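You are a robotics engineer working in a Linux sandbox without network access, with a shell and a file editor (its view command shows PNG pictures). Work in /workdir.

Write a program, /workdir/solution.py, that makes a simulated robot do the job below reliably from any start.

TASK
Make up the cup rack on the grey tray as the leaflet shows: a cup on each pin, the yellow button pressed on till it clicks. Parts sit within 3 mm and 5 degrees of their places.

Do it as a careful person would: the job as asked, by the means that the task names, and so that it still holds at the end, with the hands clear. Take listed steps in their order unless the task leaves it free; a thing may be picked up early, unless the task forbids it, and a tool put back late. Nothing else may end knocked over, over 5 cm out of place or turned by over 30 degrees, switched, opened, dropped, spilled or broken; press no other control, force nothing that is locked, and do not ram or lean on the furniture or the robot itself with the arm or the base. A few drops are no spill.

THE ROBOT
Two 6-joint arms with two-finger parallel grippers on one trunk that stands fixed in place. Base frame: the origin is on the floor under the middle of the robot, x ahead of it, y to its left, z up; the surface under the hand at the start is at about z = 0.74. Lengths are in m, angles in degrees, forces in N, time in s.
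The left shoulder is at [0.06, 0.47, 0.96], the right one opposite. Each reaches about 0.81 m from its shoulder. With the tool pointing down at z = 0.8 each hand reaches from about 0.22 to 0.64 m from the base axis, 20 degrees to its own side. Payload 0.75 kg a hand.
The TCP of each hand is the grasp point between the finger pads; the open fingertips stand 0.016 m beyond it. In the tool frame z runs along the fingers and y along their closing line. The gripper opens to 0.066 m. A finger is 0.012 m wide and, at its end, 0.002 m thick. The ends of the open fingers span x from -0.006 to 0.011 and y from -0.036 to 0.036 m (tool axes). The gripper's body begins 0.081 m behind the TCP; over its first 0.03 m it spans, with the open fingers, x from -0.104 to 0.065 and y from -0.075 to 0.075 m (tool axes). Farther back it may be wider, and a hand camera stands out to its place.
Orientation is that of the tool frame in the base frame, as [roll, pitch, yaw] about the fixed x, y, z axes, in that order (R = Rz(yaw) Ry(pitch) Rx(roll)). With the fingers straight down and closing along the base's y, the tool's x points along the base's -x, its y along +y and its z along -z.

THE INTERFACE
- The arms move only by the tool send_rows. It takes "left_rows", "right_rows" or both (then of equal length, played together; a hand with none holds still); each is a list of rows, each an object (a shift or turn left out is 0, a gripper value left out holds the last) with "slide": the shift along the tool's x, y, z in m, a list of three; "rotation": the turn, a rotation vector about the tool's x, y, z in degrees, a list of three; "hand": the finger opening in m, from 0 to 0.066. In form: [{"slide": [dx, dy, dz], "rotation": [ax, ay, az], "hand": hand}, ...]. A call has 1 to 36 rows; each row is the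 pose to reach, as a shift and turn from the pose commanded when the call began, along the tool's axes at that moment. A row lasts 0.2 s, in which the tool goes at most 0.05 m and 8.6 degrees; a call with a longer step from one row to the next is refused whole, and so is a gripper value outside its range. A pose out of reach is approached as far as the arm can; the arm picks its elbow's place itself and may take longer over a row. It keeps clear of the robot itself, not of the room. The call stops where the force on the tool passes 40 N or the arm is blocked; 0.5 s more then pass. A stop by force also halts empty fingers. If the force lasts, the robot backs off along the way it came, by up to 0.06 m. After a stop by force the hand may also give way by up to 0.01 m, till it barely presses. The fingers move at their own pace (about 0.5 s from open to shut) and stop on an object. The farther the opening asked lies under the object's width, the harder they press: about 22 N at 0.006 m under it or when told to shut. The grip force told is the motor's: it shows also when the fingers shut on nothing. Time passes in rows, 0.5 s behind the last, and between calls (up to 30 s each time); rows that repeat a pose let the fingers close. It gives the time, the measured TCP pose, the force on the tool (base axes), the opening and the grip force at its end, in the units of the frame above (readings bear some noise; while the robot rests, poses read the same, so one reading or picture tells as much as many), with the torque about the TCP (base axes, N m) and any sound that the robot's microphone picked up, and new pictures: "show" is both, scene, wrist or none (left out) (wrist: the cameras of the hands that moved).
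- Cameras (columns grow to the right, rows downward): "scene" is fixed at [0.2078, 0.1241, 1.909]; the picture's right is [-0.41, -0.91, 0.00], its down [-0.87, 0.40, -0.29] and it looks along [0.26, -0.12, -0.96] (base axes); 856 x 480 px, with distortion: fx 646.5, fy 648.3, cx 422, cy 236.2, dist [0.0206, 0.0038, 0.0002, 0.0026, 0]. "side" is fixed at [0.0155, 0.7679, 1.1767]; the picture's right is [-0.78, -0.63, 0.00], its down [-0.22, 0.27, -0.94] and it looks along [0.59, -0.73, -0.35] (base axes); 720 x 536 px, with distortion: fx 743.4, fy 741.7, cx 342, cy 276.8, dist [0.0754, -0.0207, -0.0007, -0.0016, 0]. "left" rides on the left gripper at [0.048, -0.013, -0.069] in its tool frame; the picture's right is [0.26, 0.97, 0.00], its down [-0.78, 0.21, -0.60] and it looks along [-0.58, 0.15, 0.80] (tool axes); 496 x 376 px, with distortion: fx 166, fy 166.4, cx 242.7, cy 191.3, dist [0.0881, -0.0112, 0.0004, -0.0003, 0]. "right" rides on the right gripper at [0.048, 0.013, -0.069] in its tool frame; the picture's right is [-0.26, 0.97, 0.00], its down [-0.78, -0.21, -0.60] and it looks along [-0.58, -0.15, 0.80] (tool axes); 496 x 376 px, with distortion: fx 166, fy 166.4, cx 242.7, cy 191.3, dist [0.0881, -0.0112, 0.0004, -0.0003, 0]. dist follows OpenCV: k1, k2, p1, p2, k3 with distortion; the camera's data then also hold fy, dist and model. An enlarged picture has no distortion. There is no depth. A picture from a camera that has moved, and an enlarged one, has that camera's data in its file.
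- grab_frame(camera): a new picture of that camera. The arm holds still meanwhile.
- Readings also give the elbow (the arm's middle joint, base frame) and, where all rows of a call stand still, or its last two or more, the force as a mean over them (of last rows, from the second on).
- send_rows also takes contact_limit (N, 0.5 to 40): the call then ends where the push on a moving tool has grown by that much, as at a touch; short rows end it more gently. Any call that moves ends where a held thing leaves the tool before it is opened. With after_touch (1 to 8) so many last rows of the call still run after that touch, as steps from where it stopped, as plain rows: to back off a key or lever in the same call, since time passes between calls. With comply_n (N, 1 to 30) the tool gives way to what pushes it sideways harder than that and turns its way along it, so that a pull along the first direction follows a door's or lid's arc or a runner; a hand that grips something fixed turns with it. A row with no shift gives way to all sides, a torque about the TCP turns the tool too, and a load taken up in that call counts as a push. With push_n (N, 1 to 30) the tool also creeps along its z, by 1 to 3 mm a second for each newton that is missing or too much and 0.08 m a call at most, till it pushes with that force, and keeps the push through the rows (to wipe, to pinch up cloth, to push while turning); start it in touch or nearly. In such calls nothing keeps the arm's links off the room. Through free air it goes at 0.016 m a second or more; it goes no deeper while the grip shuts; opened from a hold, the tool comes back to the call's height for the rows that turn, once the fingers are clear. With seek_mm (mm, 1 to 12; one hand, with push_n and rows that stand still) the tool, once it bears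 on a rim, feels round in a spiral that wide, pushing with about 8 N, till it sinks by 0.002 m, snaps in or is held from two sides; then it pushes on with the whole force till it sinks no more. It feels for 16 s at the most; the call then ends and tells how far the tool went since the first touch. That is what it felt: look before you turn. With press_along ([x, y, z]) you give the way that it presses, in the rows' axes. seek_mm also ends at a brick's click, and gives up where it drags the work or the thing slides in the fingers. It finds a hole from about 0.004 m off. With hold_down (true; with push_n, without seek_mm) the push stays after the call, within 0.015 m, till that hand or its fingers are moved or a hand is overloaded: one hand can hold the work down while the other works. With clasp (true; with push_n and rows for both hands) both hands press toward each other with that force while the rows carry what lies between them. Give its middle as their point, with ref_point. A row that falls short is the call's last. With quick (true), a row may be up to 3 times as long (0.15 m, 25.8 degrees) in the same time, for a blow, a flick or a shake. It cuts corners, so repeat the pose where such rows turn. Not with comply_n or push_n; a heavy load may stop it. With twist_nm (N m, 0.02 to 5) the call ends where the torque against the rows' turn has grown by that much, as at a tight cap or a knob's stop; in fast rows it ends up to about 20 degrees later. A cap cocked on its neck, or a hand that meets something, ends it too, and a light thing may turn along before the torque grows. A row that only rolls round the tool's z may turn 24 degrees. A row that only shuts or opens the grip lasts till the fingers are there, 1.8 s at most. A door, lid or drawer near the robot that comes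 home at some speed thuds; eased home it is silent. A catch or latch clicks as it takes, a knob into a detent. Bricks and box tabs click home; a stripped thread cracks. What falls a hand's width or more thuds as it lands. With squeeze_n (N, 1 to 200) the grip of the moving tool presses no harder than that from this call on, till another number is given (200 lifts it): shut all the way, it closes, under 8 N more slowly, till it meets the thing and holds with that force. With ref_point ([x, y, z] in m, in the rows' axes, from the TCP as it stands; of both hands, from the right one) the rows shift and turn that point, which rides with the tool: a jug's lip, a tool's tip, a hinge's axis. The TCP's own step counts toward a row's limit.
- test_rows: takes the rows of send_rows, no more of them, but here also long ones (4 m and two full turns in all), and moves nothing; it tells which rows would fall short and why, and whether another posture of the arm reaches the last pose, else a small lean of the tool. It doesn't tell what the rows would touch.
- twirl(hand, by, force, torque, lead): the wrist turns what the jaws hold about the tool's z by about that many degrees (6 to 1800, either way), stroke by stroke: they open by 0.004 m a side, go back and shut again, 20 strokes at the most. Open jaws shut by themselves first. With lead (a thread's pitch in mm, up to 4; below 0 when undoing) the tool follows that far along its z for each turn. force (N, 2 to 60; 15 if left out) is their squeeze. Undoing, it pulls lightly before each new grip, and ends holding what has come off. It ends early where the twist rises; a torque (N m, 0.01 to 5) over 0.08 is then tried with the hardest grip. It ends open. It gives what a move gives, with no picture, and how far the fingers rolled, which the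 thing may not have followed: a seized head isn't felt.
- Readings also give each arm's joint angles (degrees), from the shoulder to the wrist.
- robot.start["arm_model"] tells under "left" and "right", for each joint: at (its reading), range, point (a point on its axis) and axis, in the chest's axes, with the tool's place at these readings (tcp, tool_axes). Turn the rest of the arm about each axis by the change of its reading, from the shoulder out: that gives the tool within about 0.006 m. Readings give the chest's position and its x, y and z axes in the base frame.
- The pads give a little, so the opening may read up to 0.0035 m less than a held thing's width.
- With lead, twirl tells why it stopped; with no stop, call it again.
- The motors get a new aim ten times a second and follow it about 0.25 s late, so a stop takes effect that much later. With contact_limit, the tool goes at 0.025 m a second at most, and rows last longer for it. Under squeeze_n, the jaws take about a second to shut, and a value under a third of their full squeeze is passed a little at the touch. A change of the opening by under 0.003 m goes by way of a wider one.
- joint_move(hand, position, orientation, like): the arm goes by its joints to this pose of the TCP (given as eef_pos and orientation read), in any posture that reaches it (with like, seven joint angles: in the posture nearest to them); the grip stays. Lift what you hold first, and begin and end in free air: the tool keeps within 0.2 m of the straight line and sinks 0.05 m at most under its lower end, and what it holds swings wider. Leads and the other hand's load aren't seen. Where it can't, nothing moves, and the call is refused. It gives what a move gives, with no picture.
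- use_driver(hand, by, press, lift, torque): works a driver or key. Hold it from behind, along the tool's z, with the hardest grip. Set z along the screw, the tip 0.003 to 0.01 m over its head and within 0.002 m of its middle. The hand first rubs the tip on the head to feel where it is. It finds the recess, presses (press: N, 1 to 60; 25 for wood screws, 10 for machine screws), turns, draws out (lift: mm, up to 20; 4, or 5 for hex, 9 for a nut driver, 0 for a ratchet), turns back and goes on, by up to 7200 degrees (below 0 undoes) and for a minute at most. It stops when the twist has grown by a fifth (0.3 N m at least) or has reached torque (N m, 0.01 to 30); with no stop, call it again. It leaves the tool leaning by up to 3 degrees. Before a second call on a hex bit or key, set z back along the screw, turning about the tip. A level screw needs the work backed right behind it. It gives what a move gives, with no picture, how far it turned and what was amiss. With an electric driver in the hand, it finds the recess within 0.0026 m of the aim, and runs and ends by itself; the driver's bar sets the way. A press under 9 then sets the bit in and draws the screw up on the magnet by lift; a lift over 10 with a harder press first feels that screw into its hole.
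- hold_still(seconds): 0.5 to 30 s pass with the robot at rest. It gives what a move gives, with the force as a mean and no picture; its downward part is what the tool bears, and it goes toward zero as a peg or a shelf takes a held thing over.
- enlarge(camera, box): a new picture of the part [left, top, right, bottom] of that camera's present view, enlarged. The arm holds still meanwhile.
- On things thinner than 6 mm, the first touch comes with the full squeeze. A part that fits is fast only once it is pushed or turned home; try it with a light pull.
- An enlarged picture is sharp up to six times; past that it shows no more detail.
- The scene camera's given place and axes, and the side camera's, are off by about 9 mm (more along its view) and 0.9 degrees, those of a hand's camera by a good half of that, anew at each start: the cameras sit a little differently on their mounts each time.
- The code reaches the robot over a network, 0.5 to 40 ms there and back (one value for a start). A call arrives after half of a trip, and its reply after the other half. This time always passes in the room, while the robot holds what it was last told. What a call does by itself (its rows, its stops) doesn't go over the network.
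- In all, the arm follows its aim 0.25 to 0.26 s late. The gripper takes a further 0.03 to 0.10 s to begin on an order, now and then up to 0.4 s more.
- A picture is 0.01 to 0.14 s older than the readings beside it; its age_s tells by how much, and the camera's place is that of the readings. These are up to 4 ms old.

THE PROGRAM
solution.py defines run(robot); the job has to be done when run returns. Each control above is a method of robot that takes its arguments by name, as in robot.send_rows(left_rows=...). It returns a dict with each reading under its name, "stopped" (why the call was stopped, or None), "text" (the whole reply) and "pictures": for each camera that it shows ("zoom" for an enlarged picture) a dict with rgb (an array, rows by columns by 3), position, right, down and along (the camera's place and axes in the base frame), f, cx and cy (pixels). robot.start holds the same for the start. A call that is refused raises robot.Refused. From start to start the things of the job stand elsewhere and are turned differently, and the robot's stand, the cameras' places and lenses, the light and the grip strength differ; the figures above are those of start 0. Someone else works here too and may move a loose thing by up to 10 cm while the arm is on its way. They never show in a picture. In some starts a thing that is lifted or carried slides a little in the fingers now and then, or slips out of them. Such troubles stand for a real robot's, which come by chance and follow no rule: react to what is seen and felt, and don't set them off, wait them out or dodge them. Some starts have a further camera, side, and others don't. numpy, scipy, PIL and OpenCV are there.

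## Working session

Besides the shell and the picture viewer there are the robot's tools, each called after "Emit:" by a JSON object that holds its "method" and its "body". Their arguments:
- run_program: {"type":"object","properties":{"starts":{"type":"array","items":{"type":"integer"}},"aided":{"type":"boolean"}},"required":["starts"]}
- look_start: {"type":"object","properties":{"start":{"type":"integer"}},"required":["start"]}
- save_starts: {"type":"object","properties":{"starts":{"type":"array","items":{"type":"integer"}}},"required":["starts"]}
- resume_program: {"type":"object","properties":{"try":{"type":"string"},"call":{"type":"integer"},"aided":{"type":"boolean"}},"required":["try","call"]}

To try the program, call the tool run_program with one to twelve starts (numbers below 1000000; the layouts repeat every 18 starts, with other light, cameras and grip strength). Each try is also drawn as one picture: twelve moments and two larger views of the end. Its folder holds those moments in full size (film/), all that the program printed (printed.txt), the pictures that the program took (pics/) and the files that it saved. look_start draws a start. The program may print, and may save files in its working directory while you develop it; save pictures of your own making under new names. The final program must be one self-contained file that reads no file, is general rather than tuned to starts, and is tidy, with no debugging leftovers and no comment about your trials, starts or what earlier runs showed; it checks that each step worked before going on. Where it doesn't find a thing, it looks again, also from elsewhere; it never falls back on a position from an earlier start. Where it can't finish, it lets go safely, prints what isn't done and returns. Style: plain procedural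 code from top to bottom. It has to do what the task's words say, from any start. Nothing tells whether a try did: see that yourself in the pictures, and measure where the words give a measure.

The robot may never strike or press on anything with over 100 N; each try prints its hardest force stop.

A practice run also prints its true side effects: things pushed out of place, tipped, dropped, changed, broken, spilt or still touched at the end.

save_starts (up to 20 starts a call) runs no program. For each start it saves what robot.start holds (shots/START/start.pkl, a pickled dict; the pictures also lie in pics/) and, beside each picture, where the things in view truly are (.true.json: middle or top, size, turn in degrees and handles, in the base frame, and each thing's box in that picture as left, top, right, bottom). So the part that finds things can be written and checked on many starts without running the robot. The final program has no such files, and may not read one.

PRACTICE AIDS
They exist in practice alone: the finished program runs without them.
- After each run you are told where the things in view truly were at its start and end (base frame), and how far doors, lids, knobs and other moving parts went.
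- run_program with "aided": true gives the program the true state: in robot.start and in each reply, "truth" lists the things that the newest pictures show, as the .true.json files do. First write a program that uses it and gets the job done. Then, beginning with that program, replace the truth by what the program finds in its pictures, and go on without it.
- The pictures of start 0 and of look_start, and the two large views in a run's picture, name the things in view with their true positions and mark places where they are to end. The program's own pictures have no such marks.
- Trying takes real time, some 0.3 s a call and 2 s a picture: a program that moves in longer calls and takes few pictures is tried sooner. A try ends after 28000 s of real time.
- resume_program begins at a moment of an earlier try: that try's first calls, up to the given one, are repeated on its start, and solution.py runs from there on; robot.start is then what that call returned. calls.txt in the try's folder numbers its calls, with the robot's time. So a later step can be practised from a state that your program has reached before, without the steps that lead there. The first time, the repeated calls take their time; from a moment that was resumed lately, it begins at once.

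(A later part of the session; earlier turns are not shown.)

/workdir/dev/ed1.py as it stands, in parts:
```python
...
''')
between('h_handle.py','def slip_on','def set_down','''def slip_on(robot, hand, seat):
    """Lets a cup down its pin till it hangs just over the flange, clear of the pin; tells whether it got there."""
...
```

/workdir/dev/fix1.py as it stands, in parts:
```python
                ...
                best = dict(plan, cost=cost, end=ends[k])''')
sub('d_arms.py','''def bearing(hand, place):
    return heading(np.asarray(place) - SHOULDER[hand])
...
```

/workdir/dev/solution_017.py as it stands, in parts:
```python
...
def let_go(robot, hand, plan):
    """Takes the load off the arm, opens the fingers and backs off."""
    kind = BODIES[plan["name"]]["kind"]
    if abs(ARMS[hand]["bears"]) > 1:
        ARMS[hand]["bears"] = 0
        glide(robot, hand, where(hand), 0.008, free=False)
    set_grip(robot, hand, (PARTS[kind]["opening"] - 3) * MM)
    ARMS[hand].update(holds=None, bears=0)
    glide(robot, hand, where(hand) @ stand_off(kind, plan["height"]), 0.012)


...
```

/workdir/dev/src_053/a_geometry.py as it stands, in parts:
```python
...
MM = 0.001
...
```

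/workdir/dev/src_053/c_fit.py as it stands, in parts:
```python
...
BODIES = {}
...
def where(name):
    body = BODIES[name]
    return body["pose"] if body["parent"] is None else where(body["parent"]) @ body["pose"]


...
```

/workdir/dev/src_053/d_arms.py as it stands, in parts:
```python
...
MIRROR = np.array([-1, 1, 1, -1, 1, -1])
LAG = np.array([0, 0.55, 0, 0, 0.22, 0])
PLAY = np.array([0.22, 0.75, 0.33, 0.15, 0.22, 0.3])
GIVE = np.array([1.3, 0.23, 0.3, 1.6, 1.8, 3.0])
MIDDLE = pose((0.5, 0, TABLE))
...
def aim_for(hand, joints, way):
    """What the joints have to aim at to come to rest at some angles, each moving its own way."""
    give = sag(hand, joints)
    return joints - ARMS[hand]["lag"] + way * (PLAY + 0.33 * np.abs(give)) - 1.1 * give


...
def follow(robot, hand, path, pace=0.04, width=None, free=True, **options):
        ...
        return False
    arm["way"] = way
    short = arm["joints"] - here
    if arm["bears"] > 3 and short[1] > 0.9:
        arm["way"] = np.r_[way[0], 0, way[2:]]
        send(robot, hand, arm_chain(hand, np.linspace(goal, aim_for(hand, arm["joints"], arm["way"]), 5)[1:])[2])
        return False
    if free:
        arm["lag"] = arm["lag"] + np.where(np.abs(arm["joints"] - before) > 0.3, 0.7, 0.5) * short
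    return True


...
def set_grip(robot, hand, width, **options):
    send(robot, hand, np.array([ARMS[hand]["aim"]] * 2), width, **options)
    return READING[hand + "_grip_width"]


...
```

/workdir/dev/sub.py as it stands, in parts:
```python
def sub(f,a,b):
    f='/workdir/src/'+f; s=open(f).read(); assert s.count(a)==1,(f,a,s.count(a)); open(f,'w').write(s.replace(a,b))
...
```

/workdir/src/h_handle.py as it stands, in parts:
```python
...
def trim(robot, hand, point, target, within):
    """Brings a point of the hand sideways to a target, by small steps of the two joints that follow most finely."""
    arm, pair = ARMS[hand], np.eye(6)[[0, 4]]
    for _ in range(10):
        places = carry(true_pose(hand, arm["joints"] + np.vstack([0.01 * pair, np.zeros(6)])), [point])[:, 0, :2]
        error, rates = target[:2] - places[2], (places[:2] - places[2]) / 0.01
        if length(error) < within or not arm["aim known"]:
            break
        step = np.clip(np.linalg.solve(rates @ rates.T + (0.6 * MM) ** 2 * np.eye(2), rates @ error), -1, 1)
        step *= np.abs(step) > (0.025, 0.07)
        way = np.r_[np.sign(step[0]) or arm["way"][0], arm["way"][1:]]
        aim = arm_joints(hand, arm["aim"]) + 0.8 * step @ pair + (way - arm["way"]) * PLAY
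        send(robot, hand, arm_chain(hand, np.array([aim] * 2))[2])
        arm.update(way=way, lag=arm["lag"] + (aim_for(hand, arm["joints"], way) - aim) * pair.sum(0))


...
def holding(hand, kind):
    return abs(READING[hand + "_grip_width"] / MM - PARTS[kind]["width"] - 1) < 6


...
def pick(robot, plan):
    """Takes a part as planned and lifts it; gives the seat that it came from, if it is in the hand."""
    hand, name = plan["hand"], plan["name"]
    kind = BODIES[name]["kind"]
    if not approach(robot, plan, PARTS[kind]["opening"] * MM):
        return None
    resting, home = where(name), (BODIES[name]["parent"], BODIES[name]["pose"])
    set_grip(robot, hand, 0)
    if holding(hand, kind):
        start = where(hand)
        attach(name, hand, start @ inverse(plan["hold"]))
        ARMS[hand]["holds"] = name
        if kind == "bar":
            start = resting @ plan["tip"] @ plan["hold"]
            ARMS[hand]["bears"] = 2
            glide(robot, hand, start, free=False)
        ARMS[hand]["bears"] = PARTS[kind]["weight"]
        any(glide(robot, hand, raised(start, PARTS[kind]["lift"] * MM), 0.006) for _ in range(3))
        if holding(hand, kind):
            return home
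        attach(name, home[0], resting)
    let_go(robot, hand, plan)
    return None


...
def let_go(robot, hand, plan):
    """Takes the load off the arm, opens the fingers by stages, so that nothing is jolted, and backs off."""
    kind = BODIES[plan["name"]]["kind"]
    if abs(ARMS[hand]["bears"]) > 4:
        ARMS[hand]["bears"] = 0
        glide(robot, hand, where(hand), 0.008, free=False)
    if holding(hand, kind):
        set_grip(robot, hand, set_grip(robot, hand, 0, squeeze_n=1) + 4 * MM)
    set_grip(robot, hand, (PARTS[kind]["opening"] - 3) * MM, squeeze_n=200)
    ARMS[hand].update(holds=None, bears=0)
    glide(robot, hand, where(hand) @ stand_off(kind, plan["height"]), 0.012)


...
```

```bash
cd /workdir; cat src/g_plan.py
```

```text
# ---------------------------------------------------------------- keeping clear, and choosing grips

def skin(solids, spacing):
    """Points all over the faces of some solids."""
    points = []
    for part in solids:
        for triangle in part["corners"][ConvexHull(part["corners"]).simplices]:
            count = int(2 * length(triangle - np.roll(triangle, 1, 0)).max() / spacing) + 1
            mix = [(a, b, count - a - b) for a in range(count + 1) for b in range(count + 1 - a)]
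            points.append(np.array(mix) / count @ triangle)
    points = np.vstack([part["corners"] for part in solids] + points)
    return points[np.unique(np.round(points / spacing), axis=0, return_index=True)[1]]


SKINS = {kind: skin(SHAPES[kind]["solids"], (14 if kind in (*HANDS, "forearm") else 8) * MM)
         for kind in ("left", "right", "forearm", "finger+", "finger-", "bar", "pin", "cup", "button")}


def gap(points, spare=(), reach=0.05):
    """For each set of points, how far it is from the nearest standing thing."""
    flat = points.reshape(-1, 3).astype(np.float32)
    least = np.minimum(4 * (flat[:, 2] - TABLE), reach)
    low = np.flatnonzero(flat[:, 2] < TABLE + 0.33)
    x, y, z = flat[low].T.copy()
    for name in standing():
        if name in spare:
            continue
        frame, solids = where(name), SHAPES[BODIES[name]["kind"]]["solids"]
        corners = carry(frame, np.vstack([part["corners"] for part in solids]))
        start, end = corners.min(0) - reach, corners.max(0) + reach
        near = low[(z < end[2]) & (x > start[0]) & (x < end[0]) & (y > start[1]) & (y < end[1])]
        local = carry(inverse(frame), flat[near])
        for part in solids if len(near) else ():
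            least[near] = np.minimum(least[near], (local @ part["planes"][:, :3].T + part["planes"][:, 3]).max(1))
    return least.reshape(points.shape[:-1]).min(-1)


def clearance(hand, joints, width, spare=()):
    """For each set of joint angles, the room that arm, hand and load have; the fingers may touch `spare`."""
    frames = true_pose(hand, joints)
    forearms = frames @ pose(-HAND_LENGTH * UP, turn("ZY", -joints[..., 5], -joints[..., 4]))
    near = [SKINS["finger+"] + (0, width / 2, 0), SKINS["finger-"] - (0, width / 2, 0)]
    load = ARMS[hand]["holds"]
    if load and load not in spare:
        near.append(carry(BODIES[load]["pose"], SKINS[BODIES[load]["kind"]]))
    body = np.minimum(gap(carry(frames, SKINS[hand])), gap(carry(forearms, SKINS["forearm"])))
    return np.minimum(gap(carry(frames, np.vstack(near)), spare), np.maximum(body - 5 * MM, 0.4 * body))


def leg_costs(hand, starts, ends, width, count):
    """What straight moves of the joints cost, by their length and by how near they come to things."""
    joints = np.linspace(starts, ends, count)
    frames = true_pose(hand, joints.reshape(-1, 6)).reshape(count, -1, 4, 4)
    room = clearance(hand, joints.reshape(-1, 6), width).reshape(count, -1)
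    load = ARMS[hand]["holds"]
    lowest = (frames @ BODIES[load]["pose"] if load else frames)[..., 2, 3]
    toll = 1 + 12 * np.clip(1 - room / 0.045, 0, 2) ** 2 + 3 * np.clip((TABLE + 0.13 - lowest) / 0.05, 0, 1)
    steps = length(np.diff(frames[..., :3, 3], axis=0)) + 0.001 * np.abs(ends - starts).max(-1) / count
    least = np.minimum(np.minimum(room[0], room[-1]) - 2 * MM, 8 * MM)
    return (steps * (toll[1:] + toll[:-1]) / 2).sum(0) + 100 * (room.min(0) < least) + 100 * (room[-1] < -2 * MM)


def ways_out(hand, joints, width):
    """The cheapest few stops above and behind a pose, with what it costs to get there."""
    frame = true_pose(hand, joints)
    inward = unit((SHOULDER[hand] - frame[:3, 3]) * (1, 1, 0))
    shifts = [up * UP + back * inward + side * np.cross(UP, inward) for up in (0, 0.035, 0.075, 0.115, 0.16, 0.2)
              for back, side in ((0, 0), (0.03, 0), (0.07, 0), (0.13, 0), (0.06, 0.06), (0.06, -0.06))]
    stops = joints_for(hand, shifted(frame, np.array(shifts)))
    stops = np.vstack([joints, stops[leeway(hand, stops) > 0]])
    return stops, leg_costs(hand, np.broadcast_to(joints, stops.shape), stops, width, 9)


def travel(robot, hand, goal, width=None, anyway=False):
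    """Takes the hand to a pose by a way that keeps clear of everything known, or `anyway` by the best there is."""
    if not ARMS[hand]["aim known"]:
        renew_aim(robot, hand)
    opening = READING[hand + "_grip_width"] if width is None else max(width, READING[hand + "_grip_width"])
    start, end = ARMS[hand]["joints"], joints_for(hand, goal)
    (outs, out_costs), (ins, in_costs) = ways_out(hand, start, opening), ways_out(hand, end, opening)
    first, second = np.indices((len(outs), len(ins))).reshape(2, -1)
    known = out_costs[first] + in_costs[second]
    places = [true_pose(hand, stops)[:, :3, 3] for stops in (outs, ins)]
    span = length(places[0][first] - places[1][second])
    lower = np.minimum(places[0][first, 2], places[1][second, 2])
    levels = TABLE + np.arange(0, 0.37, 0.04)
    tried = np.unique(np.argsort(known + span + 500 * np.clip(levels[:, None] - lower, 0, None))[:, :4])
    costs = known[tried] + leg_costs(hand, outs[first[tried]], ins[second[tried]], opening, 24)
    best = tried[costs.argmin()]
    if costs.min() > 100 and not anyway:
        return False
    return follow(robot, hand, [outs[first[best]], ins[second[best]], end], width=width)


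def park(robot, hand):
    side = np.sign(SHOULDER[hand][1])
    goal = pose(SHOULDER[hand] + (0.09, 0.3 * side, 0.11), tool_axes(73 * side, 10))
    return length(where(hand)[:3, 3] - goal[:3, 3]) < 0.05 or any(travel(robot, hand, goal, None, True) for _ in range(3))


# For each kind of part, in the leaflet's order and in mm: its width and height, the heights at which it
# may be held (the best first), the opening to come with, how far out the pads meet its axis, how far it is
# lifted before it is carried off, how deep it goes into its seat and how well it has to be centred for
# that; in N what the hand bears while it carries the part and once that rests in its seat; and the tilt
# of its axis when it lies on its side.
FIGURES = ("width", "top", "holds", "opening", "pad", "lift", "depth", "within", "weight", "rests", "lies")
PARTS = {"bar": dict(zip(FIGURES, (40, 18, (10,), 56, 15, 32, 22, 1.5, 6.5, 5, 90))),
         "button": dict(zip(FIGURES, (26, 16, (10, 6), 46, 13, 40, 9, 0.7, 0, 0, 90))),
         "pin": dict(zip(FIGURES, (16, 143, (88, 100, 112, 122), 36, 9, 50, 17, 0.6, 0.6, -1, 95.6))),
         "cup": dict(zip(FIGURES, (40, 88, (56, 76, 37), 58, 9, 40, 85, 1.0, 0.3, -2, 92)))}
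SETBACKS = Counter()


def pad(kind):
    """The point between the fingers that is brought to a part's axis."""
    return pose(np.array([3.4, 0, PARTS[kind]["pad"]]) * MM)


def grip_pose(kind, axes, height):
    """The hand's pose in the frame of a part."""
    return pose(height * MM * UP, axes) @ inverse(pad(kind))


def stand_off(kind, height):
    """The hand's step back along its fingers to where it is well clear of a part."""
    return pose((0, 0, -(PARTS[kind]["top"] - height + 38) * MM))


def reach_costs(hand, frames):
    joints = joints_for(hand, frames)
    room = leeway(hand, joints)
    costs = 3 * np.exp(-room / 4) + 6 * np.clip(-room, 0, None) + np.clip(np.abs(joints[..., 3]) - 30, 0, None) / 40
    return np.where(room > -1.8, costs, np.inf)


def station_costs(hand, kind, frames, height, rise, spare, most=6):
    """What it costs to have the hand at each pose, with the way in along the fingers and the way up."""
    ways = np.stack([frames, frames @ stand_off(kind, height), raised(frames, rise)])
    costs = reach_costs(hand, ways).max(0)
    order = np.argsort(costs)
    chosen = order[np.isfinite(costs[order])][:most]
    out = np.full(len(frames), np.inf)
    if len(chosen):
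        ways = np.concatenate([ways, [frames @ twist(untwist(stand_off(kind, height)) / 2)]])[:, chosen]
        room = clearance(hand, joints_for(hand, ways).reshape(-1, 6), PARTS[kind]["opening"] * MM, spare)
        room = room.reshape(4, -1).min(0)
        squeeze = 6 * np.exp(-room / (5 * MM)) + 10 * np.clip(1 - room / (2 * MM), 0, None)
        out[chosen] = np.where(room > -0.5 * MM, costs[chosen] + squeeze, np.inf)
    return out


def facing(grip):
    """The direction, in a part's frame, in which a grip points across the part's axis."""
    return heading(grip[:3, 2] - 0.3 * grip[:3, 0])


def round_station(hand, name, frame, rise, grip):
    """The best turn of a grip about a round part's axis for holding the part at a pose, with its cost."""
    kind = BODIES[name]["kind"]
    offsets = np.r_[0, np.outer((3, 7, 12, 17, 23, 30, 37, 45, 53, 61, 70, 80), (1, -1)).ravel()]
    easiest = 0.1 * unit((frame[:3, 3] - SHOULDER[hand]) * (1, 1, 0)) - UP * (20 < tilt(frame) < 160)
    grips = pose(axes=turn("z", heading(easiest @ frame[:3, :3]) - facing(grip) + offsets)) @ grip
    before = dict(BODIES[name])
    attach(name, None, frame)
    costs = station_costs(hand, kind, frame @ grips, (grip @ pad(kind))[2, 3] / MM, rise, [name], len(offsets))
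    BODIES[name].update(before)
    costs += np.abs(offsets) / 100
    return costs.min(), grips[costs.argmin()]


def take_station(hand, name, origin, lean, height):
    """The best grip for taking a round part, with its cost. In a tight spot the button may be taken a little askew."""
    kind, best = BODIES[name]["kind"], (np.inf, None)
    for roll in (0, 4, -4, 8, -8) if kind == "button" else (0,):
        if best[0] > 2 + abs(roll) / 4:
            grip = grip_pose(kind, tool_axes(0, lean, roll), height)
            cost, grip = round_station(hand, name, origin, PARTS[kind]["lift"] * MM, grip)
            best = min(best, (cost + abs(roll) / 4, grip), key=itemgetter(0))
    return best


def round_options(kind, ends):
    """The leans of the fingers against a part's axis that suit both its poses, and the heights; the easiest first.

    At a lean below zero the camera is on the other side of the fingers. That serves for fallen parts.
    """
    tilts, options = np.array([tilt(frame) for frame in ends]), []
    for lean in (5, 12, 20, 27, 33, 37, 41, 44, 47, 51, *range(55, 180, 6)):
        slants = np.abs(lean - tilts)
        cost = (np.abs(slants - 20) / 50 + np.clip(slants - 33, 0, None) / 8).sum()
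        for sign in (1, -1) if tilts.max() > 20 else (1,):
            options += [(cost + 0.4 * rank + (sign < 0), sign * lean, height, tuple(slants))
                        for rank, height in enumerate(PARTS[kind]["holds"]) if slants.max() < 56]
    return sorted(options)


def seat_pose(seat):
    """A seat is a body, or None for the table, and a pose in that body's frame."""
    parent, local = seat
    return local if parent is None else where(parent) @ local


def depth_of(kind, seat):
    """How far a part goes down into or onto a seat."""
    return PARTS[kind]["depth"] * MM if seat[0] else 0


def in_range(hand, frame, slant):
    return length((frame[:3, 3] - SHOULDER[hand])[:2]) < 0.61 + 0.21 * np.sin(np.radians(slant))


def plan_round(name, origin, seats, tolls=None):
    """The cheapest way for one hand to take a round part from a pose to one of some seats, which may each cost a toll."""
    kind, best = BODIES[name]["kind"], {"cost": np.inf}
    goals = sorted(zip(tolls or [0] * len(seats), map(seat_pose, seats), seats), key=itemgetter(0))
    for base, lean, height, slants in round_options(kind, (origin, goals[0][1])) if goals else ():
        grip = grip_pose(kind, tool_axes(0, lean), height)
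        for hand in HANDS:
            cost = base + SETBACKS[name, hand] + 2 * SETBACKS[name, hand, lean]
            near = [goal for goal in goals if in_range(hand, goal[1], slants[1]) and cost + goal[0] < best["cost"] - 0.3]
            if not near or not in_range(hand, origin, slants[0]):
                continue
            take_cost, take_grip = take_station(hand, name, origin, lean, height)
            for toll, frame, seat in near:
                if cost + take_cost + toll < best["cost"] - 0.2:
                    put_cost, hold = round_station(hand, name, frame, depth_of(kind, seat) + 20 * MM, grip)
                    if cost + take_cost + toll + put_cost < best["cost"]:
                        best = {"cost": cost + take_cost + toll + put_cost, "hand": hand, "name": name, "seat": seat,
                                "height": height, "lean": lean, "grip": take_grip, "hold": hold}
    return best


# At long reach the bar is as much as a shoulder can raise. So the hand may close on it a little
# askew, and it tips the bar onto its near edge, which brings the arm in, before it takes the weight.

SIDES, LEANS = (values.ravel() for values in np.meshgrid((90, -90), (10, 20, 28, 35, 40, 45)))
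SKEWS, ROLLS = (values.ravel() for values in np.meshgrid((-4, 0, 4), np.arange(-12, 13, 4)))
TIPS = np.arange(-36, 37, 6)
BAR_HOLDS = grip_pose("bar", tool_axes(SIDES, LEANS), 10)
BAR_GRIPS = pose(10 * MM * UP, turn("zy", SKEWS, ROLLS)) @ pose(-10 * MM * UP) @ BAR_HOLDS[:, None]
BAR_EDGES = np.sign(TIPS)[:, None] * (20 * MM, 0, 0)
BAR_TIPS = pose(BAR_EDGES, turn("y", TIPS)) @ pose(-BAR_EDGES)
HOLD_COSTS = np.abs(LEANS - 20) / 25 + np.clip(LEANS - 35, 0, None) / 5
GRIP_COSTS = SKEWS ** 2 / 16 + ROLLS ** 2 / 50
TIP_COSTS = TIPS ** 2 / 900


def strain_costs(hand, frames):
    """What it costs to bear the bar at each pose, by its moment and the arm's about the shoulder."""
    elbow, wrist, tool = arm_chain(hand, joints_for(hand, frames))
    moment = sum(weight * length((point - SHOULDER[hand])[..., :2])
                 for weight, point in ((8.5, elbow), (7.9, wrist), (11, tool[..., :3, 3])))
    return reach_costs(hand, frames) + np.exp((moment - 13.1) / 0.35)


def rough_bar_costs(hand, origins, goal):
    """For each origin and hold, what carrying the bar would cost with nothing in the way."""
    origins = origins[..., None, None, :, :]
    return (HOLD_COSTS + strain_costs(hand, raised(goal, 0.035) @ BAR_HOLDS)
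            + (GRIP_COSTS + reach_costs(hand, origins @ BAR_GRIPS)).min(-1)
            + (TIP_COSTS + strain_costs(hand, origins @ BAR_TIPS @ BAR_HOLDS[:, None])).min(-1))


def bar_station(hand, frame, grips, rise, most=8):
    before = dict(BODIES["bar"])
    attach("bar", None, frame)
    costs = station_costs(hand, "bar", frame @ grips, 10, rise, ["bar"], most)
    BODIES["bar"].update(before)
    return costs


def plan_bar(origin, goal):
    """The cheapest way for one hand to carry the bar from one pose to another."""
    best = {"cost": np.inf}
    options = [(cost + SETBACKS["bar", hand, LEANS[k]], hand, k)
               for hand in HANDS for k, cost in enumerate(rough_bar_costs(hand, origin, goal))]
    for cost, hand, k in sorted(options)[:6]:
        if cost >= best["cost"]:
            break
        hold, tipped = BAR_HOLDS[k], origin @ BAR_TIPS @ BAR_HOLDS[k]
        room = clearance(hand, joints_for(hand, tipped), 0.04, ["bar"])
        tips = np.where(room > 2 * MM, TIP_COSTS + strain_costs(hand, tipped) + 6 * np.exp(-room / (5 * MM)), np.inf)
        grips = GRIP_COSTS + bar_station(hand, origin, BAR_GRIPS[k], 0)
        cost = (HOLD_COSTS[k] + tips.min() + grips.min() + strain_costs(hand, raised(goal, 0.035) @ hold)
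                + bar_station(hand, goal, hold[None], 0.035)[0] + SETBACKS["bar", hand, LEANS[k]])
        if cost < best["cost"]:
            best = {"cost": cost, "hand": hand, "name": "bar", "height": 10, "lean": LEANS[k], "hold": hold,
                    "grip": BAR_GRIPS[k, grips.argmin()], "tip": BAR_TIPS[tips.argmin()]}
    return best


def plan_hook(origin, end):
    """The cheapest way to keep the corners of the open fingertips in two of the bar's holes from one pose to another."""
    side, lean, along = (values.ravel() for values in np.meshgrid((0, 180), (15, 22, 28, 34, 40), (-105, -35, 35, 105)))
    grips = pose(np.c_[0 * along, along, 0 * along + 14] * MM, tool_axes(side, lean)) @ pose((-8.3 * MM, 0, -16 * MM))
    way = origin @ twist(np.linspace(0, 1, 9)[:, None] * untwist(inverse(origin) @ end))
    plans = []
    for hand in HANDS:
        room = clearance(hand, joints_for(hand, way[:, None] @ grips).reshape(-1, 6), OPEN, ["bar"]).reshape(9, -1).min(0)
        costs = np.abs(lean - 22) / 25 + np.abs(along) / 70 + np.where(room > 5 * MM, 9 * np.exp(-room / (8 * MM)), np.inf)
        costs += sum(bar_station(hand, frame, grips, 0, len(grips)) for frame in (origin, end))
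        plans.append({"cost": costs.min(), "hand": hand, "name": "bar", "height": 10, "grip": grips[costs.argmin()]})
    return min(plans, key=itemgetter("cost"))


def plan_slide(goal, limit):
    """Where to slide the bar, and how, so that it can be taken to its goal for less than the limit."""
    origin = where("bar")
    x, y, yaw = (values.ravel() for values in np.meshgrid(np.arange(-0.12, 0.05, 0.008), np.arange(-0.15, 0.16, 0.025),
                                                         np.arange(-16, 17, 4)))
    steps = np.c_[x, y, np.zeros((len(x), 3)), np.radians(yaw)]
    ways = origin @ twist(np.linspace(0.25, 1, 4)[:, None, None] * steps)
    outline = SKINS["bar"][(np.abs(SKINS["bar"][:, 2] - 0.012) < 0.004)][::2]
    room = gap(carry(ways, outline), ["bar"])
    free = (room.min(0) > min(gap(carry(origin, outline)[None], ["bar"])[0] - MM, 9 * MM)) & (room[-1] > 11 * MM)
    ends, toll = ways[-1, free], (8 * np.hypot(x, y) + np.abs(yaw) / 16 + 3 * np.exp(-room[-1] / 0.008))[free]
    rough = toll + np.min([rough_bar_costs(hand, ends, goal).min(-1) for hand in HANDS], 0)
    best = {"cost": limit}
    for k in np.argsort(rough)[:150]:
        cost = toll[k] + plan_bar(ends[k], goal)["cost"] if rough[k] < best["cost"] else np.inf
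        if cost < best["cost"]:
            plan = plan_hook(origin, ends[k])
            cost += max(plan["cost"] - 5, 0) / 2
            if cost < best["cost"]:
                best = dict(plan, cost=cost, end=ends[k])
    return best
```

```bash
cd /workdir/dev; python3 - <<'E'
from sub import *
sub('h_handle.py','''    """Takes the load off the arm, opens the fingers by stages, so that nothing is jolted, and backs off."""
    kind = BODIES[plan["name"]]["kind"]
''','''    """Takes the load off the arm, opens the fingers and backs off.

    They open by stages, so that nothing is jolted, except from a cup that hangs clear on its pin.
    """
    kind = BODIES[plan["name"]]["kind"]
''')
sub('h_handle.py','''    if holding(hand, kind):
        set_grip(robot, hand, set_grip(robot, hand, 0, squeeze_n=1) + 4 * MM)''','''    if holding(hand, kind) and not (kind == "cup" and BODIES[plan["name"]]["parent"]):
        set_grip(robot, hand, set_grip(robot, hand, 0, squeeze_n=1) + 4 * MM)''')
sub('d_arms.py','''LAG = np.array([0, 0.55, 0, 0, 0.22, 0])
''','''LAG = np.array([0, 0.55, 0, 0, 0.22, 0])
LAG_RANGE = np.array([(-0.5, -0.3, -0.5, -1, -1.1, -0.9), (0.5, 2.3, 2.5, 1, 1.1, 0.9)])
''')
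sub('d_arms.py','''        arm["lag"] = arm["lag"] + np.where(np.abs(arm["joints"] - before) > 0.3, 0.7, 0.5) * short
''','''        arm["lag"] = np.clip(arm["lag"] + np.where(np.abs(arm["joints"] - before) > 0.3, 0.7, 0.5) * short, *LAG_RANGE)
''')
sub('h_handle.py','''        arm.update(way=way, lag=arm["lag"] + (aim_for(hand, arm["joints"], way) - aim) * pair.sum(0))
''','''        lag = arm["lag"] + (aim_for(hand, arm["joints"], way) - aim) * pair.sum(0)
        arm.update(way=way, lag=np.clip(lag, *LAG_RANGE))
''')
E
cd ..; grep -n -E "locate|>>|<<|== " runs/053_start233/trace.txt | head -40 | cut -c1-260; cat src/c_fit.py | sed -n 1,340p
```

```text
4:[0 c2 5s] << travel (True, 'left')
8:[0 c4 9s] << travel (True, 'right')
9:[0 c5 12s] << find ('tray', array([527. , 159.2]))
10:[0 c5 14s] << find ('leaflet', array([754.8, 187. ]))
11:[0 c5 18s] << find ('block', array([ 525.1, -115.2]))
12:[0 c5 19s] << find ('bar', array([680.8, 192.6]))
13:[0 c5 19s] << find ('button', array([ 519.7, -272. ]))
14:[0 c5 20s] << find ('cup 1', array([365.9, 130.3]))
15:[0 c5 20s] << find ('cup 2', array([270.9, 280.2]))
16:[0 c5 21s] << find ('cup 3', array([623. , 423.6]))
17:[0 c5 21s] << find ('cup 4', array([505. , 517.6]))
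18:[0 c5 21s] << find ('cup 5', array([619.9, 511.7]))
19:[1 c7 28s] == survey pin 1:187/0.77 pin 2:185/0.67 pin 3:181/0.70 pin 4:192/0.74 pin 5:188/0.76 LOST []
22:[1 c8 31s] << travel (True, 'left')
23:[2 c9 33s]   locate left camera 0.95 step [ 4.8  1.7  0.7 -0.3 -0.1  0.3] sd [0.6 0.4 0.4 0.3 0.3 0.1] left+:65/0.9 left-:77/1.0
24:[3 c9 35s]   locate left 0.77 step [  1.3 -12.4  -0.7   1.   -2.2  -1.7] sd [1.4 1.6 1.2 0.2 0.2 0.2] tray:198/0.8 bar:69/0.8 block:41/0.7 pin 1:46/0.7 cup 1:45/0.9 pin 2:55/0.7 pin 3:26/0.7 cup 3:60/0.8 pin 4:30/0.8 cup 4:0/0.0 pin 5:20/0.8 cup 5:23/0.6
25:[3 c9 35s] << look_with_hand (True, 'left', -42)
28:[3 c10 40s] << travel (True, 'left')
31:[3 c11 45s] << travel (True, 'right')
32:[4 c12 48s]   locate right camera 0.98 step [-6.  -3.6 -1.2  0.1 -0.1  0.2] sd [0.6 0.4 0.4 0.3 0.3 0.1] right+:77/1.0 right-:64/1.0
33:[5 c12 52s]   locate right 0.71 step [-0.7  3.6  0.9  1.2 -1.1 -2. ] sd [1.5 2.  1.3 0.3 0.2 0.2] tray:59/0.8 bar:73/0.8 block:72/0.7 button:29/0.9 pin 1:47/0.7 pin 2:61/0.6 cup 2:12/0.7 pin 3:65/0.7 pin 4:51/0.7 pin 5:63/0.7
34:[5 c12 52s] << look_with_hand (True, 'right', -42)
37:[5 c13 57s] << travel (True, 'right')
38:[6 c16 64s] == survey tray:222/0.77 leaflet:147/0.95 bar:159/0.91 block:96/0.81 button:30/0.86 cup 1:28/0.97 cup 2:28/0.97 cup 3:36/0.92 cup 4:36/0.92 cup 5:37/0.90 pin 1:187/0.76 pin 2:186/0.66 pin 3:181/0.70 pin 4:192/0.74 pin 5:188/0.77 LOST []
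39:[6 c16 73s] >> slide_bar cost=10.2 hand=left name=bar height=10
43:[6 c18 82s] << travel (True, 'left')
44:[7 c19 86s]   locate left 0.60 step [ 0.9  4.8  0.2 -0.5  0.2 -0.4] sd [1.3 2.3 1.  0.4 0.3 0.4] tray:12/0.0 bar:303/0.7 cup 3:29/0.7
45:[8 c19 88s]   locate left 0.56 step [-3.1  3.5  3.2  0.3  0.1  0.4] sd [1.3 3.2 0.9 0.5 0.4 0.6] tray:4/0.0 bar:306/0.7 cup 3:13/0.2
50:[9 c22 94s]   locate left 0.65 step [ 0.2  0.3  0.1  0.  -0.1  0. ] sd [0.9 1.4 0.7 0.3 0.3 0.3] bar:260/0.7
53:[9 c23 95s] << approach True
64:[10 c29 106s]   locate left 0.76 step [ 2.6  0.9 -2.1  0.5 -0.   0.6] sd [0.6 1.  0.5 0.2 0.2 0.2] tray:70/0.9 bar:366/0.7 cup 3:52/0.7
65:[10 c29 106s] << slide_bar (np.True_, array([-3.6, -4.8,  0. ,  0. , -0. ,  3.2]))
69:[10 c31 113s] << travel (True, 'left')
70:[11 c34 117s] == survey tray:222/0.78 leaflet:147/0.95 bar:160/0.72 block:96/0.81 button:30/0.85 cup 1:28/0.98 cup 2:28/0.97 cup 3:36/0.92 cup 4:36/0.90 cup 5:37/0.89 pin 1:187/0.76 pin 2:186/0.67 pin 3:181/0.69 pin 4:192/0.74 pin 5:188/0.75 LOST []
71:[11 c34 119s] >> try_plan cost=10.9 hand=left name=bar height=10 lean=28 seat tray [ 0.  0. 20.]
74:[11 c35 124s] << travel (True, 'left')
75:[12 c36 126s]   locate left 0.81 step [ 2.  -3.1 -0.1 -0.1  0.6  0.1] sd [1.9 0.9 1.  0.4 0.2 0.2] tray:16/0.9 bar:198/0.8 block:13/0.7 pin 1:68/0.8 pin 4:19/0.9
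80:[13 c39 129s]   locate left 0.82 step [ 0.4 -0.5  0.2 -0.1 -0.1  0.1] sd [1.1 0.7 0.6 0.3 0.1 0.2] tray:11/0.7 bar:174/0.8 block:10/0.7 pin 1:74/0.8 pin 4:20/0.9
83:[13 c40 130s] << approach True
89:[13 c43 145s] << pick True
# ---------------------------------------------------------------- fitting shapes to pictures
# BODIES holds everything that has a pose: parts, hands, fingers and cameras. A body's pose
# is given in the frame of its parent, or in the room's if it has none.

BODIES = {}


def add_body(name, kind, frame, parent=None):
    BODIES[name] = {"kind": kind, "pose": frame, "parent": parent}


def lineage(name):
    return [] if name is None else [name] + lineage(BODIES[name]["parent"])


def where(name):
    body = BODIES[name]
    return body["pose"] if body["parent"] is None else where(body["parent"]) @ body["pose"]


def attach(name, parent, frame=None):
    """Lets a body ride on another, from the pose in the room that it has or is given."""
    frame = where(name) if frame is None else frame
    BODIES[name].update(parent=parent, pose=frame if parent is None else inverse(where(parent)) @ frame)


def poses_of(names):
    return {name: BODIES[name]["pose"] for name in names}


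def set_poses(poses):
    for name, frame in poses.items():
        BODIES[name]["pose"] = frame


def with_riders(name):
    return [other for other in BODIES if name in lineage(other)]


def named(kind):
    return [name for name, body in BODIES.items() if body["kind"] == kind]


def camera_pose(picture):
    left, _, right = np.linalg.svd(np.c_[picture["right"], picture["down"], picture["along"]])
    return pose(picture["position"], left @ right)


def make_view(picture, camera):
    """A picture made ready for fitting; camera names the body that took it."""
    image = cv2.GaussianBlur(picture["rgb"].astype(np.float32), (0, 0), 0.7)
    image *= 110 / max(np.percentile(image, 80), 25)
    return {"image": image, "camera": camera, "size": np.array(image.shape[1::-1]),
            "f": np.array([picture["f"], picture.get("fy", picture["f"])]),
            "centre": np.array([picture["cx"], picture["cy"]]), "dist": picture.get("dist", np.zeros(5))}


def project(view, points):
    """Pixels of points given in the camera's frame; far outside for those that it cannot see."""
    flat = points[..., :2] / np.maximum(points[..., 2:], 1e-4)
    x, y = flat[..., 0], flat[..., 1]
    r2 = np.minimum(x * x + y * y, 4.0)
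    k1, k2, p1, p2, k3 = view["dist"]
    bent = flat * (1 + r2 * (k1 + r2 * (k2 + r2 * k3)))[..., None]
    bent += np.stack([2 * p1 * x * y + p2 * (r2 + 2 * x * x), p1 * (r2 + 2 * y * y) + 2 * p2 * x * y], -1) \
        * (r2 < 4.0)[..., None]
    return np.clip(bent * view["f"] + view["centre"], -9999, 9999)


def in_picture(view, pixels, border=3):
    return ((pixels > border) & (pixels < view["size"] - 1 - border)).all(-1)


def colours(image, pixels):
    flat = pixels.reshape(-1, 2).astype(np.float32)
    flat = np.vstack([flat, np.zeros((-len(flat) % 512, 2), np.float32)]).reshape(-1, 512, 2)
    found = cv2.remap(image, flat, None, cv2.INTER_LINEAR, borderMode=cv2.BORDER_REPLICATE)
    return found.reshape(-1, *image.shape[2:])[:pixels.size // 2].reshape(pixels.shape[:-1] + image.shape[2:])


def edges_seen_from(kind, eye):
    """The edges of a shape that face an eye, outlines included, in the shape's frame."""
    form = SHAPES[kind]
    rows = [form["edges"]]
    reach = max(length(eye[:2]), 1e-6)
    for r0, z0, r1, z1 in form["flanks"]:
        slope = (r0 - r1) / (z1 - z0)
        cosine = (r0 * MM - slope * (eye[2] - z0 * MM)) / reach
        if abs(cosine) < 0.95:
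            for sign in (1, -1):
                angle = np.arctan2(eye[1], eye[0]) + sign * np.arccos(cosine)
                out = np.array([np.cos(angle), np.sin(angle), 0])
                rows.append(line(r0 * out + z0 * UP, r1 * out + z1 * UP, unit(eye), spacing=2))
    rows = np.vstack(rows)
    toward = unit(eye - rows[:, :3])
    return rows[np.maximum((toward * rows[:, 6:9]).sum(1), (toward * rows[:, 9:12]).sum(1)) > 0.08]


def hidden(camera, points, owner):
    """Which points of the room lie behind some body, or within a hair of the outline of another."""
    out = np.zeros(len(points), bool)
    eye = where(camera)[:3, 3]
    for name, body in BODIES.items():
        if body["kind"] not in SHAPES or name == BODIES[camera]["parent"]:
            continue
        into = inverse(where(name))
        start = carry(into, eye)
        rays = carry(into, points) - start
        span = length(rays)
        grow = -0.4 * MM if name == owner else 1.5 * MM if name[:4] in ("left", "righ") else 0.3 * MM
        short = 1 - (0 if name == owner else 2.5 * MM) / span
        for part in SHAPES[body["kind"]]["solids"]:
            along = np.clip(rays @ (part["middle"] - start) / span ** 2, 0, 1)
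            near = np.flatnonzero(~out & (length(start + along[:, None] * rays - part["middle"])
                                          < part["radius"] + 2 * MM))
            if len(near) == 0:
                continue
            planes = part["planes"]
            rate = rays[near] @ planes[:, :3].T
            rate[rate == 0] = 1e-12
            cross = (grow - planes[:, 3] - planes[:, :3] @ start) / rate
            enter = np.where(rate < 0, cross, 0).max(1)
            leave = np.where(rate > 0, cross, 1).min(1)
            out[near] = enter < np.minimum(leave, short[near])
    return out


def samples(view, name):
    """The edge rows of a body that a view should show, thinned to one in about three pixels."""
    frame, camera = where(name), where(view["camera"])
    rows = edges_seen_from(BODIES[name]["kind"], carry(inverse(frame), camera[:3, 3]))
    into = inverse(camera) @ frame
    pixels = project(view, carry(into, rows[:, :3]))
    apart = length(project(view, carry(into, rows[:, :3] + rows[:, 3:6] * rows[:, 16:])) - pixels)
    stride = np.clip(np.floor(3 / (apart + 1e-6)), 1, 4)
    rows[:, 15] *= np.minimum(apart * stride / 3, 1.5)
    rows = rows[in_picture(view, pixels) & (np.arange(len(rows)) % stride == 0)]
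    return rows[~hidden(view["camera"], carry(frame, rows[:, :3]), name)]


def in_image(view, into, rows):
    """Camera points, pixels, unit normals and the side that should be brighter, for edge rows."""
    points = carry(into, rows[:, :3])
    pixels = project(view, points)
    along = unit(project(view, points + 2e-4 * rows[:, 3:6] @ into[:3, :3].T) - pixels)
    normals = np.c_[-along[:, 1], along[:, 0]]
    brighter = project(view, points + 2e-4 * rows[:, 12:15] @ into[:3, :3].T) - pixels
    return points, pixels, normals, np.sign((brighter * normals).sum(1))


def find_edges(view, pixels, normals, signs, reach):
    """How far along each normal the likeliest edge lies, and how clear it is (0 to 1)."""
    count = int(np.ceil(reach * 1.5)) + 2
    steps = np.arange(-count, count + 1)
    along = np.c_[normals[:, 1], -normals[:, 0]]
    grid = pixels[:, None] + steps[:, None] * normals[:, None]
    profile = sum(colours(view["image"], grid + side * along[:, None]) for side in (-1, 0, 1)) / 3
    slope = (profile[:, 2:] - profile[:, :-2]) / 2
    strength = length(slope) / np.sqrt(3) * np.sqrt(60 / (profile[:, 1:-1].mean(2) + 10))
    inner = strength[:, 1:-1]
    peak = (inner >= strength[:, :-2]) & (inner > strength[:, 2:])
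    peak &= slope[:, 1:-1].sum(2) * signs[:, None] >= 0
    clear = np.clip(inner - 0.7, 0, None)
    clear = peak * clear / (clear + 2.5)
    best = (clear * np.exp(-0.5 * (steps[2:-2] / reach) ** 2)).argmax(1)
    index = np.arange(len(best))
    before, at, after = (strength[index, best + k] for k in range(3))
    offset = steps[2:-2][best] + np.clip(0.5 * (before - after) / np.minimum(before - 2 * at + after, -1e-6), -1, 1)
    return offset, clear[index, best] * in_picture(view, pixels + offset[:, None] * normals, 2)


def slack(shift, angle):
    """How far a pose may be off, as a covariance: mm and degrees, one figure or one for each axis."""
    return np.diag((np.r_[np.broadcast_to(shift, 3) * MM, np.radians(np.broadcast_to(angle, 3))] + 1e-6) ** 2)


def slack_about(name, frame, spread):
    """A body's slack, where it is known for shifts and turns in another frame of the room."""
    local = inverse(frame) @ where(name)
    back = local[:3, :3].T
    change = np.block([[back, back @ np.cross(np.eye(3), local[:3, 3]).T], [np.zeros((3, 3)), back]])
    return change @ spread @ change.T


def edge_terms(view, name, rows, target, normals, free):
    """The pixel errors of a body's edges and how they change with the poses of the free bodies."""
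    camera = where(view["camera"])
    room = carry(where(name), rows[:, :3])
    points = carry(inverse(camera), room)
    pull = normals * view["f"] / points[:, 2:]
    pull = np.c_[pull, -(pull * points[:, :2]).sum(1) / points[:, 2]] @ camera[:3, :3].T
    jacobian = np.zeros((len(rows), 6 * len(free)))
    for k, body in enumerate(free):
        sign = (body in lineage(name)) - (body in lineage(view["camera"]))
        if sign:
            frame = where(body)
            jacobian[:, 6 * k:6 * k + 6] = sign * np.c_[pull @ frame[:3, :3],
                                                        np.cross(room - frame[:3, 3], pull) @ frame[:3, :3]]
    return ((project(view, points) - target) * normals).sum(1), jacobian


def fit(views, names, free, reaches=(4, 3, 2, 1.5, 1.5), anchors=None):
    """Moves the free bodies, within their slack, till the edges of the named ones match the views.

    Gives for each named body the weight of its edges that should show and the share that was found,
    and the slack that remains for the first free body.
    """
    anchors = {name: (anchors or {}).get(name, BODIES[name]["pose"]) for name in free}
    hessian = stiffness = np.linalg.inv(block_diag(*free.values())) if free else np.eye(6)
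    for number, reach in enumerate(reaches):
        if number % 3 == 0:
            sets = [(view, name, samples(view, name)) for view in views for name in names]
            sets = [entry for entry in sets if len(entry[2])]
        found = []
        for view, name, rows in sets:
            _, pixels, normals, signs = in_image(view, inverse(where(view["camera"])) @ where(name), rows)
            offset, clear = find_edges(view, pixels, normals, signs, reach)
            found.append((view, name, rows, pixels + offset[:, None] * normals, normals, clear))
        for _ in range(2 if free else 0):
            hessian = stiffness.copy()
            gradient = stiffness @ np.concatenate([untwist(inverse(anchors[n]) @ BODIES[n]["pose"]) for n in free])
            for view, name, rows, target, normals, clear in found:
                error, jacobian = edge_terms(view, name, rows, target, normals, free)
                weight = 0.5 * rows[:, 15] * clear / (1 + (error / (0.6 * reach)) ** 2) ** 2 / max(0.5 * reach, 1)
                hessian += jacobian.T @ (jacobian * weight[:, None])
                gradient += jacobian.T @ (weight * error)
            for name, step in zip(free, np.linalg.solve(hessian, -gradient).reshape(-1, 6)):
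                BODIES[name]["pose"] = BODIES[name]["pose"] @ twist(step)
    totals = {name: np.zeros(2) for name in names}
    for view, name, rows, target, normals, clear in found:
        error = edge_terms(view, name, rows, target, normals, {})[0]
        totals[name] += rows[:, 15].sum(), rows[:, 15] @ (np.minimum(2 * clear, 1) * np.exp(-(error / 1.3) ** 2))
    matches = {name: (shown, matched / max(shown, 1e-6)) for name, (shown, matched) in totals.items()}
    return matches, np.linalg.inv(hessian)[:6, :6]


def overall(matches):
    shown, share = np.reshape(list(matches.values()), (-1, 2)).T
    return np.sqrt(shown) @ share / (np.sqrt(shown).sum() + 0.2)


def edge_maps(view, blur):
    """For each of twelve directions, how near a clear edge lies that brightens that way."""
    if ("maps", blur) not in view:
        image = view["image"]
        across, down = (cv2.Sobel(image, -1, *order, scale=1 / 8) for order in ((1, 0), (0, 1)))
        size = np.sqrt((across ** 2 + down ** 2).mean(2) * 60 / (image.mean(2) + 10))
        angle = np.arctan2(down.sum(2), across.sum(2))
        clear = np.clip(size - 0.9, 0, None)
        clear = clear / (clear + 2.5) * (size / (cv2.dilate(size, np.ones((3, 3))) + 1e-6)) ** 2
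        disc = cv2.getStructuringElement(cv2.MORPH_ELLIPSE, (2 * blur - 1, 2 * blur - 1))
        maps = np.array([cv2.GaussianBlur(cv2.dilate(clear * np.clip(np.cos(angle - k * np.pi / 6), 0, 1) ** 8, disc),
                                          (0, 0), 0.5 * blur) for k in range(12)], np.float32)
        view["maps", blur] = np.concatenate([maps, np.maximum(maps, np.roll(maps, 6, 0))])
    return view["maps", blur]


def edge_scores(view, pixels, normals, signs, weights, blur):
    """The mean edge match of each set of pixels; the last axis but one runs along a set."""
    normals = normals * np.where(signs < 0, -1, 1)[..., None]
    layer = np.round(np.arctan2(normals[..., 1], normals[..., 0]) * 6 / np.pi).astype(int) % 12 + 12 * (signs == 0)
    spots = np.clip(np.round(pixels).astype(int), 0, view["size"] - 1)
    match = edge_maps(view, blur)[layer, spots[..., 1], spots[..., 0]] * in_picture(view, pixels, 1)
    return (match * weights).sum(-1) / weights.sum(-1)


def search(view, names, body, spread, count, tries):
    """The likeliest distinct poses of a body that may be off by the given slack."""
    camera, frame = inverse(where(view["camera"])), where(body)
    sets = [(name, samples(view, name)) for name in names]
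    seen = [in_image(view, camera @ where(name), rows) + (rows[:, 15],) for name, rows in sets if len(rows)]
    if not seen:
        return []
    columns = [np.concatenate(column) for column in zip(*seen)]
    points, first, normals, signs, weights = (column[::len(column) // 200 + 1] for column in columns)
    root = np.linalg.cholesky(spread).T

    def rate(steps, blur):
        moves = twist(steps @ root)
        moves = camera @ frame @ (inverse(moves) if body in lineage(view["camera"]) else moves) @ inverse(camera @ frame)
        pixels = project(view, carry(moves.astype(np.float32), points.astype(np.float32)))
        return edge_scores(view, pixels, normals, signs, weights, blur) - 0.002 * (steps ** 2).sum(1), pixels

    shift = np.median(length(rate(RANDOM.normal(size=(30, 6)), 2)[1] - first))
    blur = 2 if shift < 7 else 4
    steps = RANDOM.normal(size=(tries, 6)) * RANDOM.choice((0.6, 1, 1.5), (tries, 1))
    scores, pixels = map(np.concatenate, zip(*[rate(part, blur) for part in np.array_split(steps, tries // 1000 + 1)]))
    seeds = []
    for _ in range(3 * count):
        top = scores.argmax()
        step = steps[top]
        scores[length(pixels[:, ::8] - pixels[top, ::8]).mean(1) < 1.5 * blur] = -1
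        for size, sharp in ((0.4, blur), (0.2, 2), (0.1, 2)):
            near = step + np.vstack([np.zeros(6), size * RANDOM.normal(size=(120, 6))])
            rating, spots = rate(near, sharp)
            step = near[rating.argmax()]
        seeds.append((rating.max(), step, spots[rating.argmax()]))
    best = []
    for _, step, spots in sorted(seeds, key=lambda seed: -seed[0]):
        if all(length(spots - other).mean() > 2 for _, other in best):
            best.append((BODIES[body]["pose"] @ twist(step @ root), spots))
    return [frame for frame, _ in best[:count]]


def locate(views, names, free, enough=0.7, count=2, tries=2000, stray=None):
    """Like fit, but where that matches poorly, the first free body and a stray one are sought farther off."""
    anchors = poses_of(free)
    first = next(iter(free))
    strays = [name for name in names if stray in free and stray in lineage(name)]

    def attempt(poses):
        set_poses(poses)
        matches, left = fit(views, names, free, anchors=anchors)
        steps = {name: untwist(inverse(anchors[name]) @ BODIES[name]["pose"]) for name in (first, stray) if name in free}
        cost = sum(0.002 * step @ np.linalg.solve(free[name], step) for name, step in steps.items())
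        return {"rating": overall(matches) - cost, "matches": matches, "left": left, "poses": poses_of(free)}

    def seek(body, shown, poses):
        set_poses(poses)
        return [attempt({**poses, body: seed}) for seed in search(views[0], shown, body, free[body], count, tries)]

    results = [attempt(anchors)]
    if results[0]["rating"] < enough:
        results += seek(first, names, anchors)
    if strays and overall({name: max(results, key=itemgetter("rating"))["matches"][name] for name in strays}) < 0.7:
        results.sort(key=lambda result: -overall({n: m for n, m in result["matches"].items() if n not in strays}))
        results += seek(stray, strays, {**results[0]["poses"], stray: anchors[stray]})
    best = max(results, key=itemgetter("rating"))
    set_poses(best["poses"])
    return best["matches"], best["left"]
```

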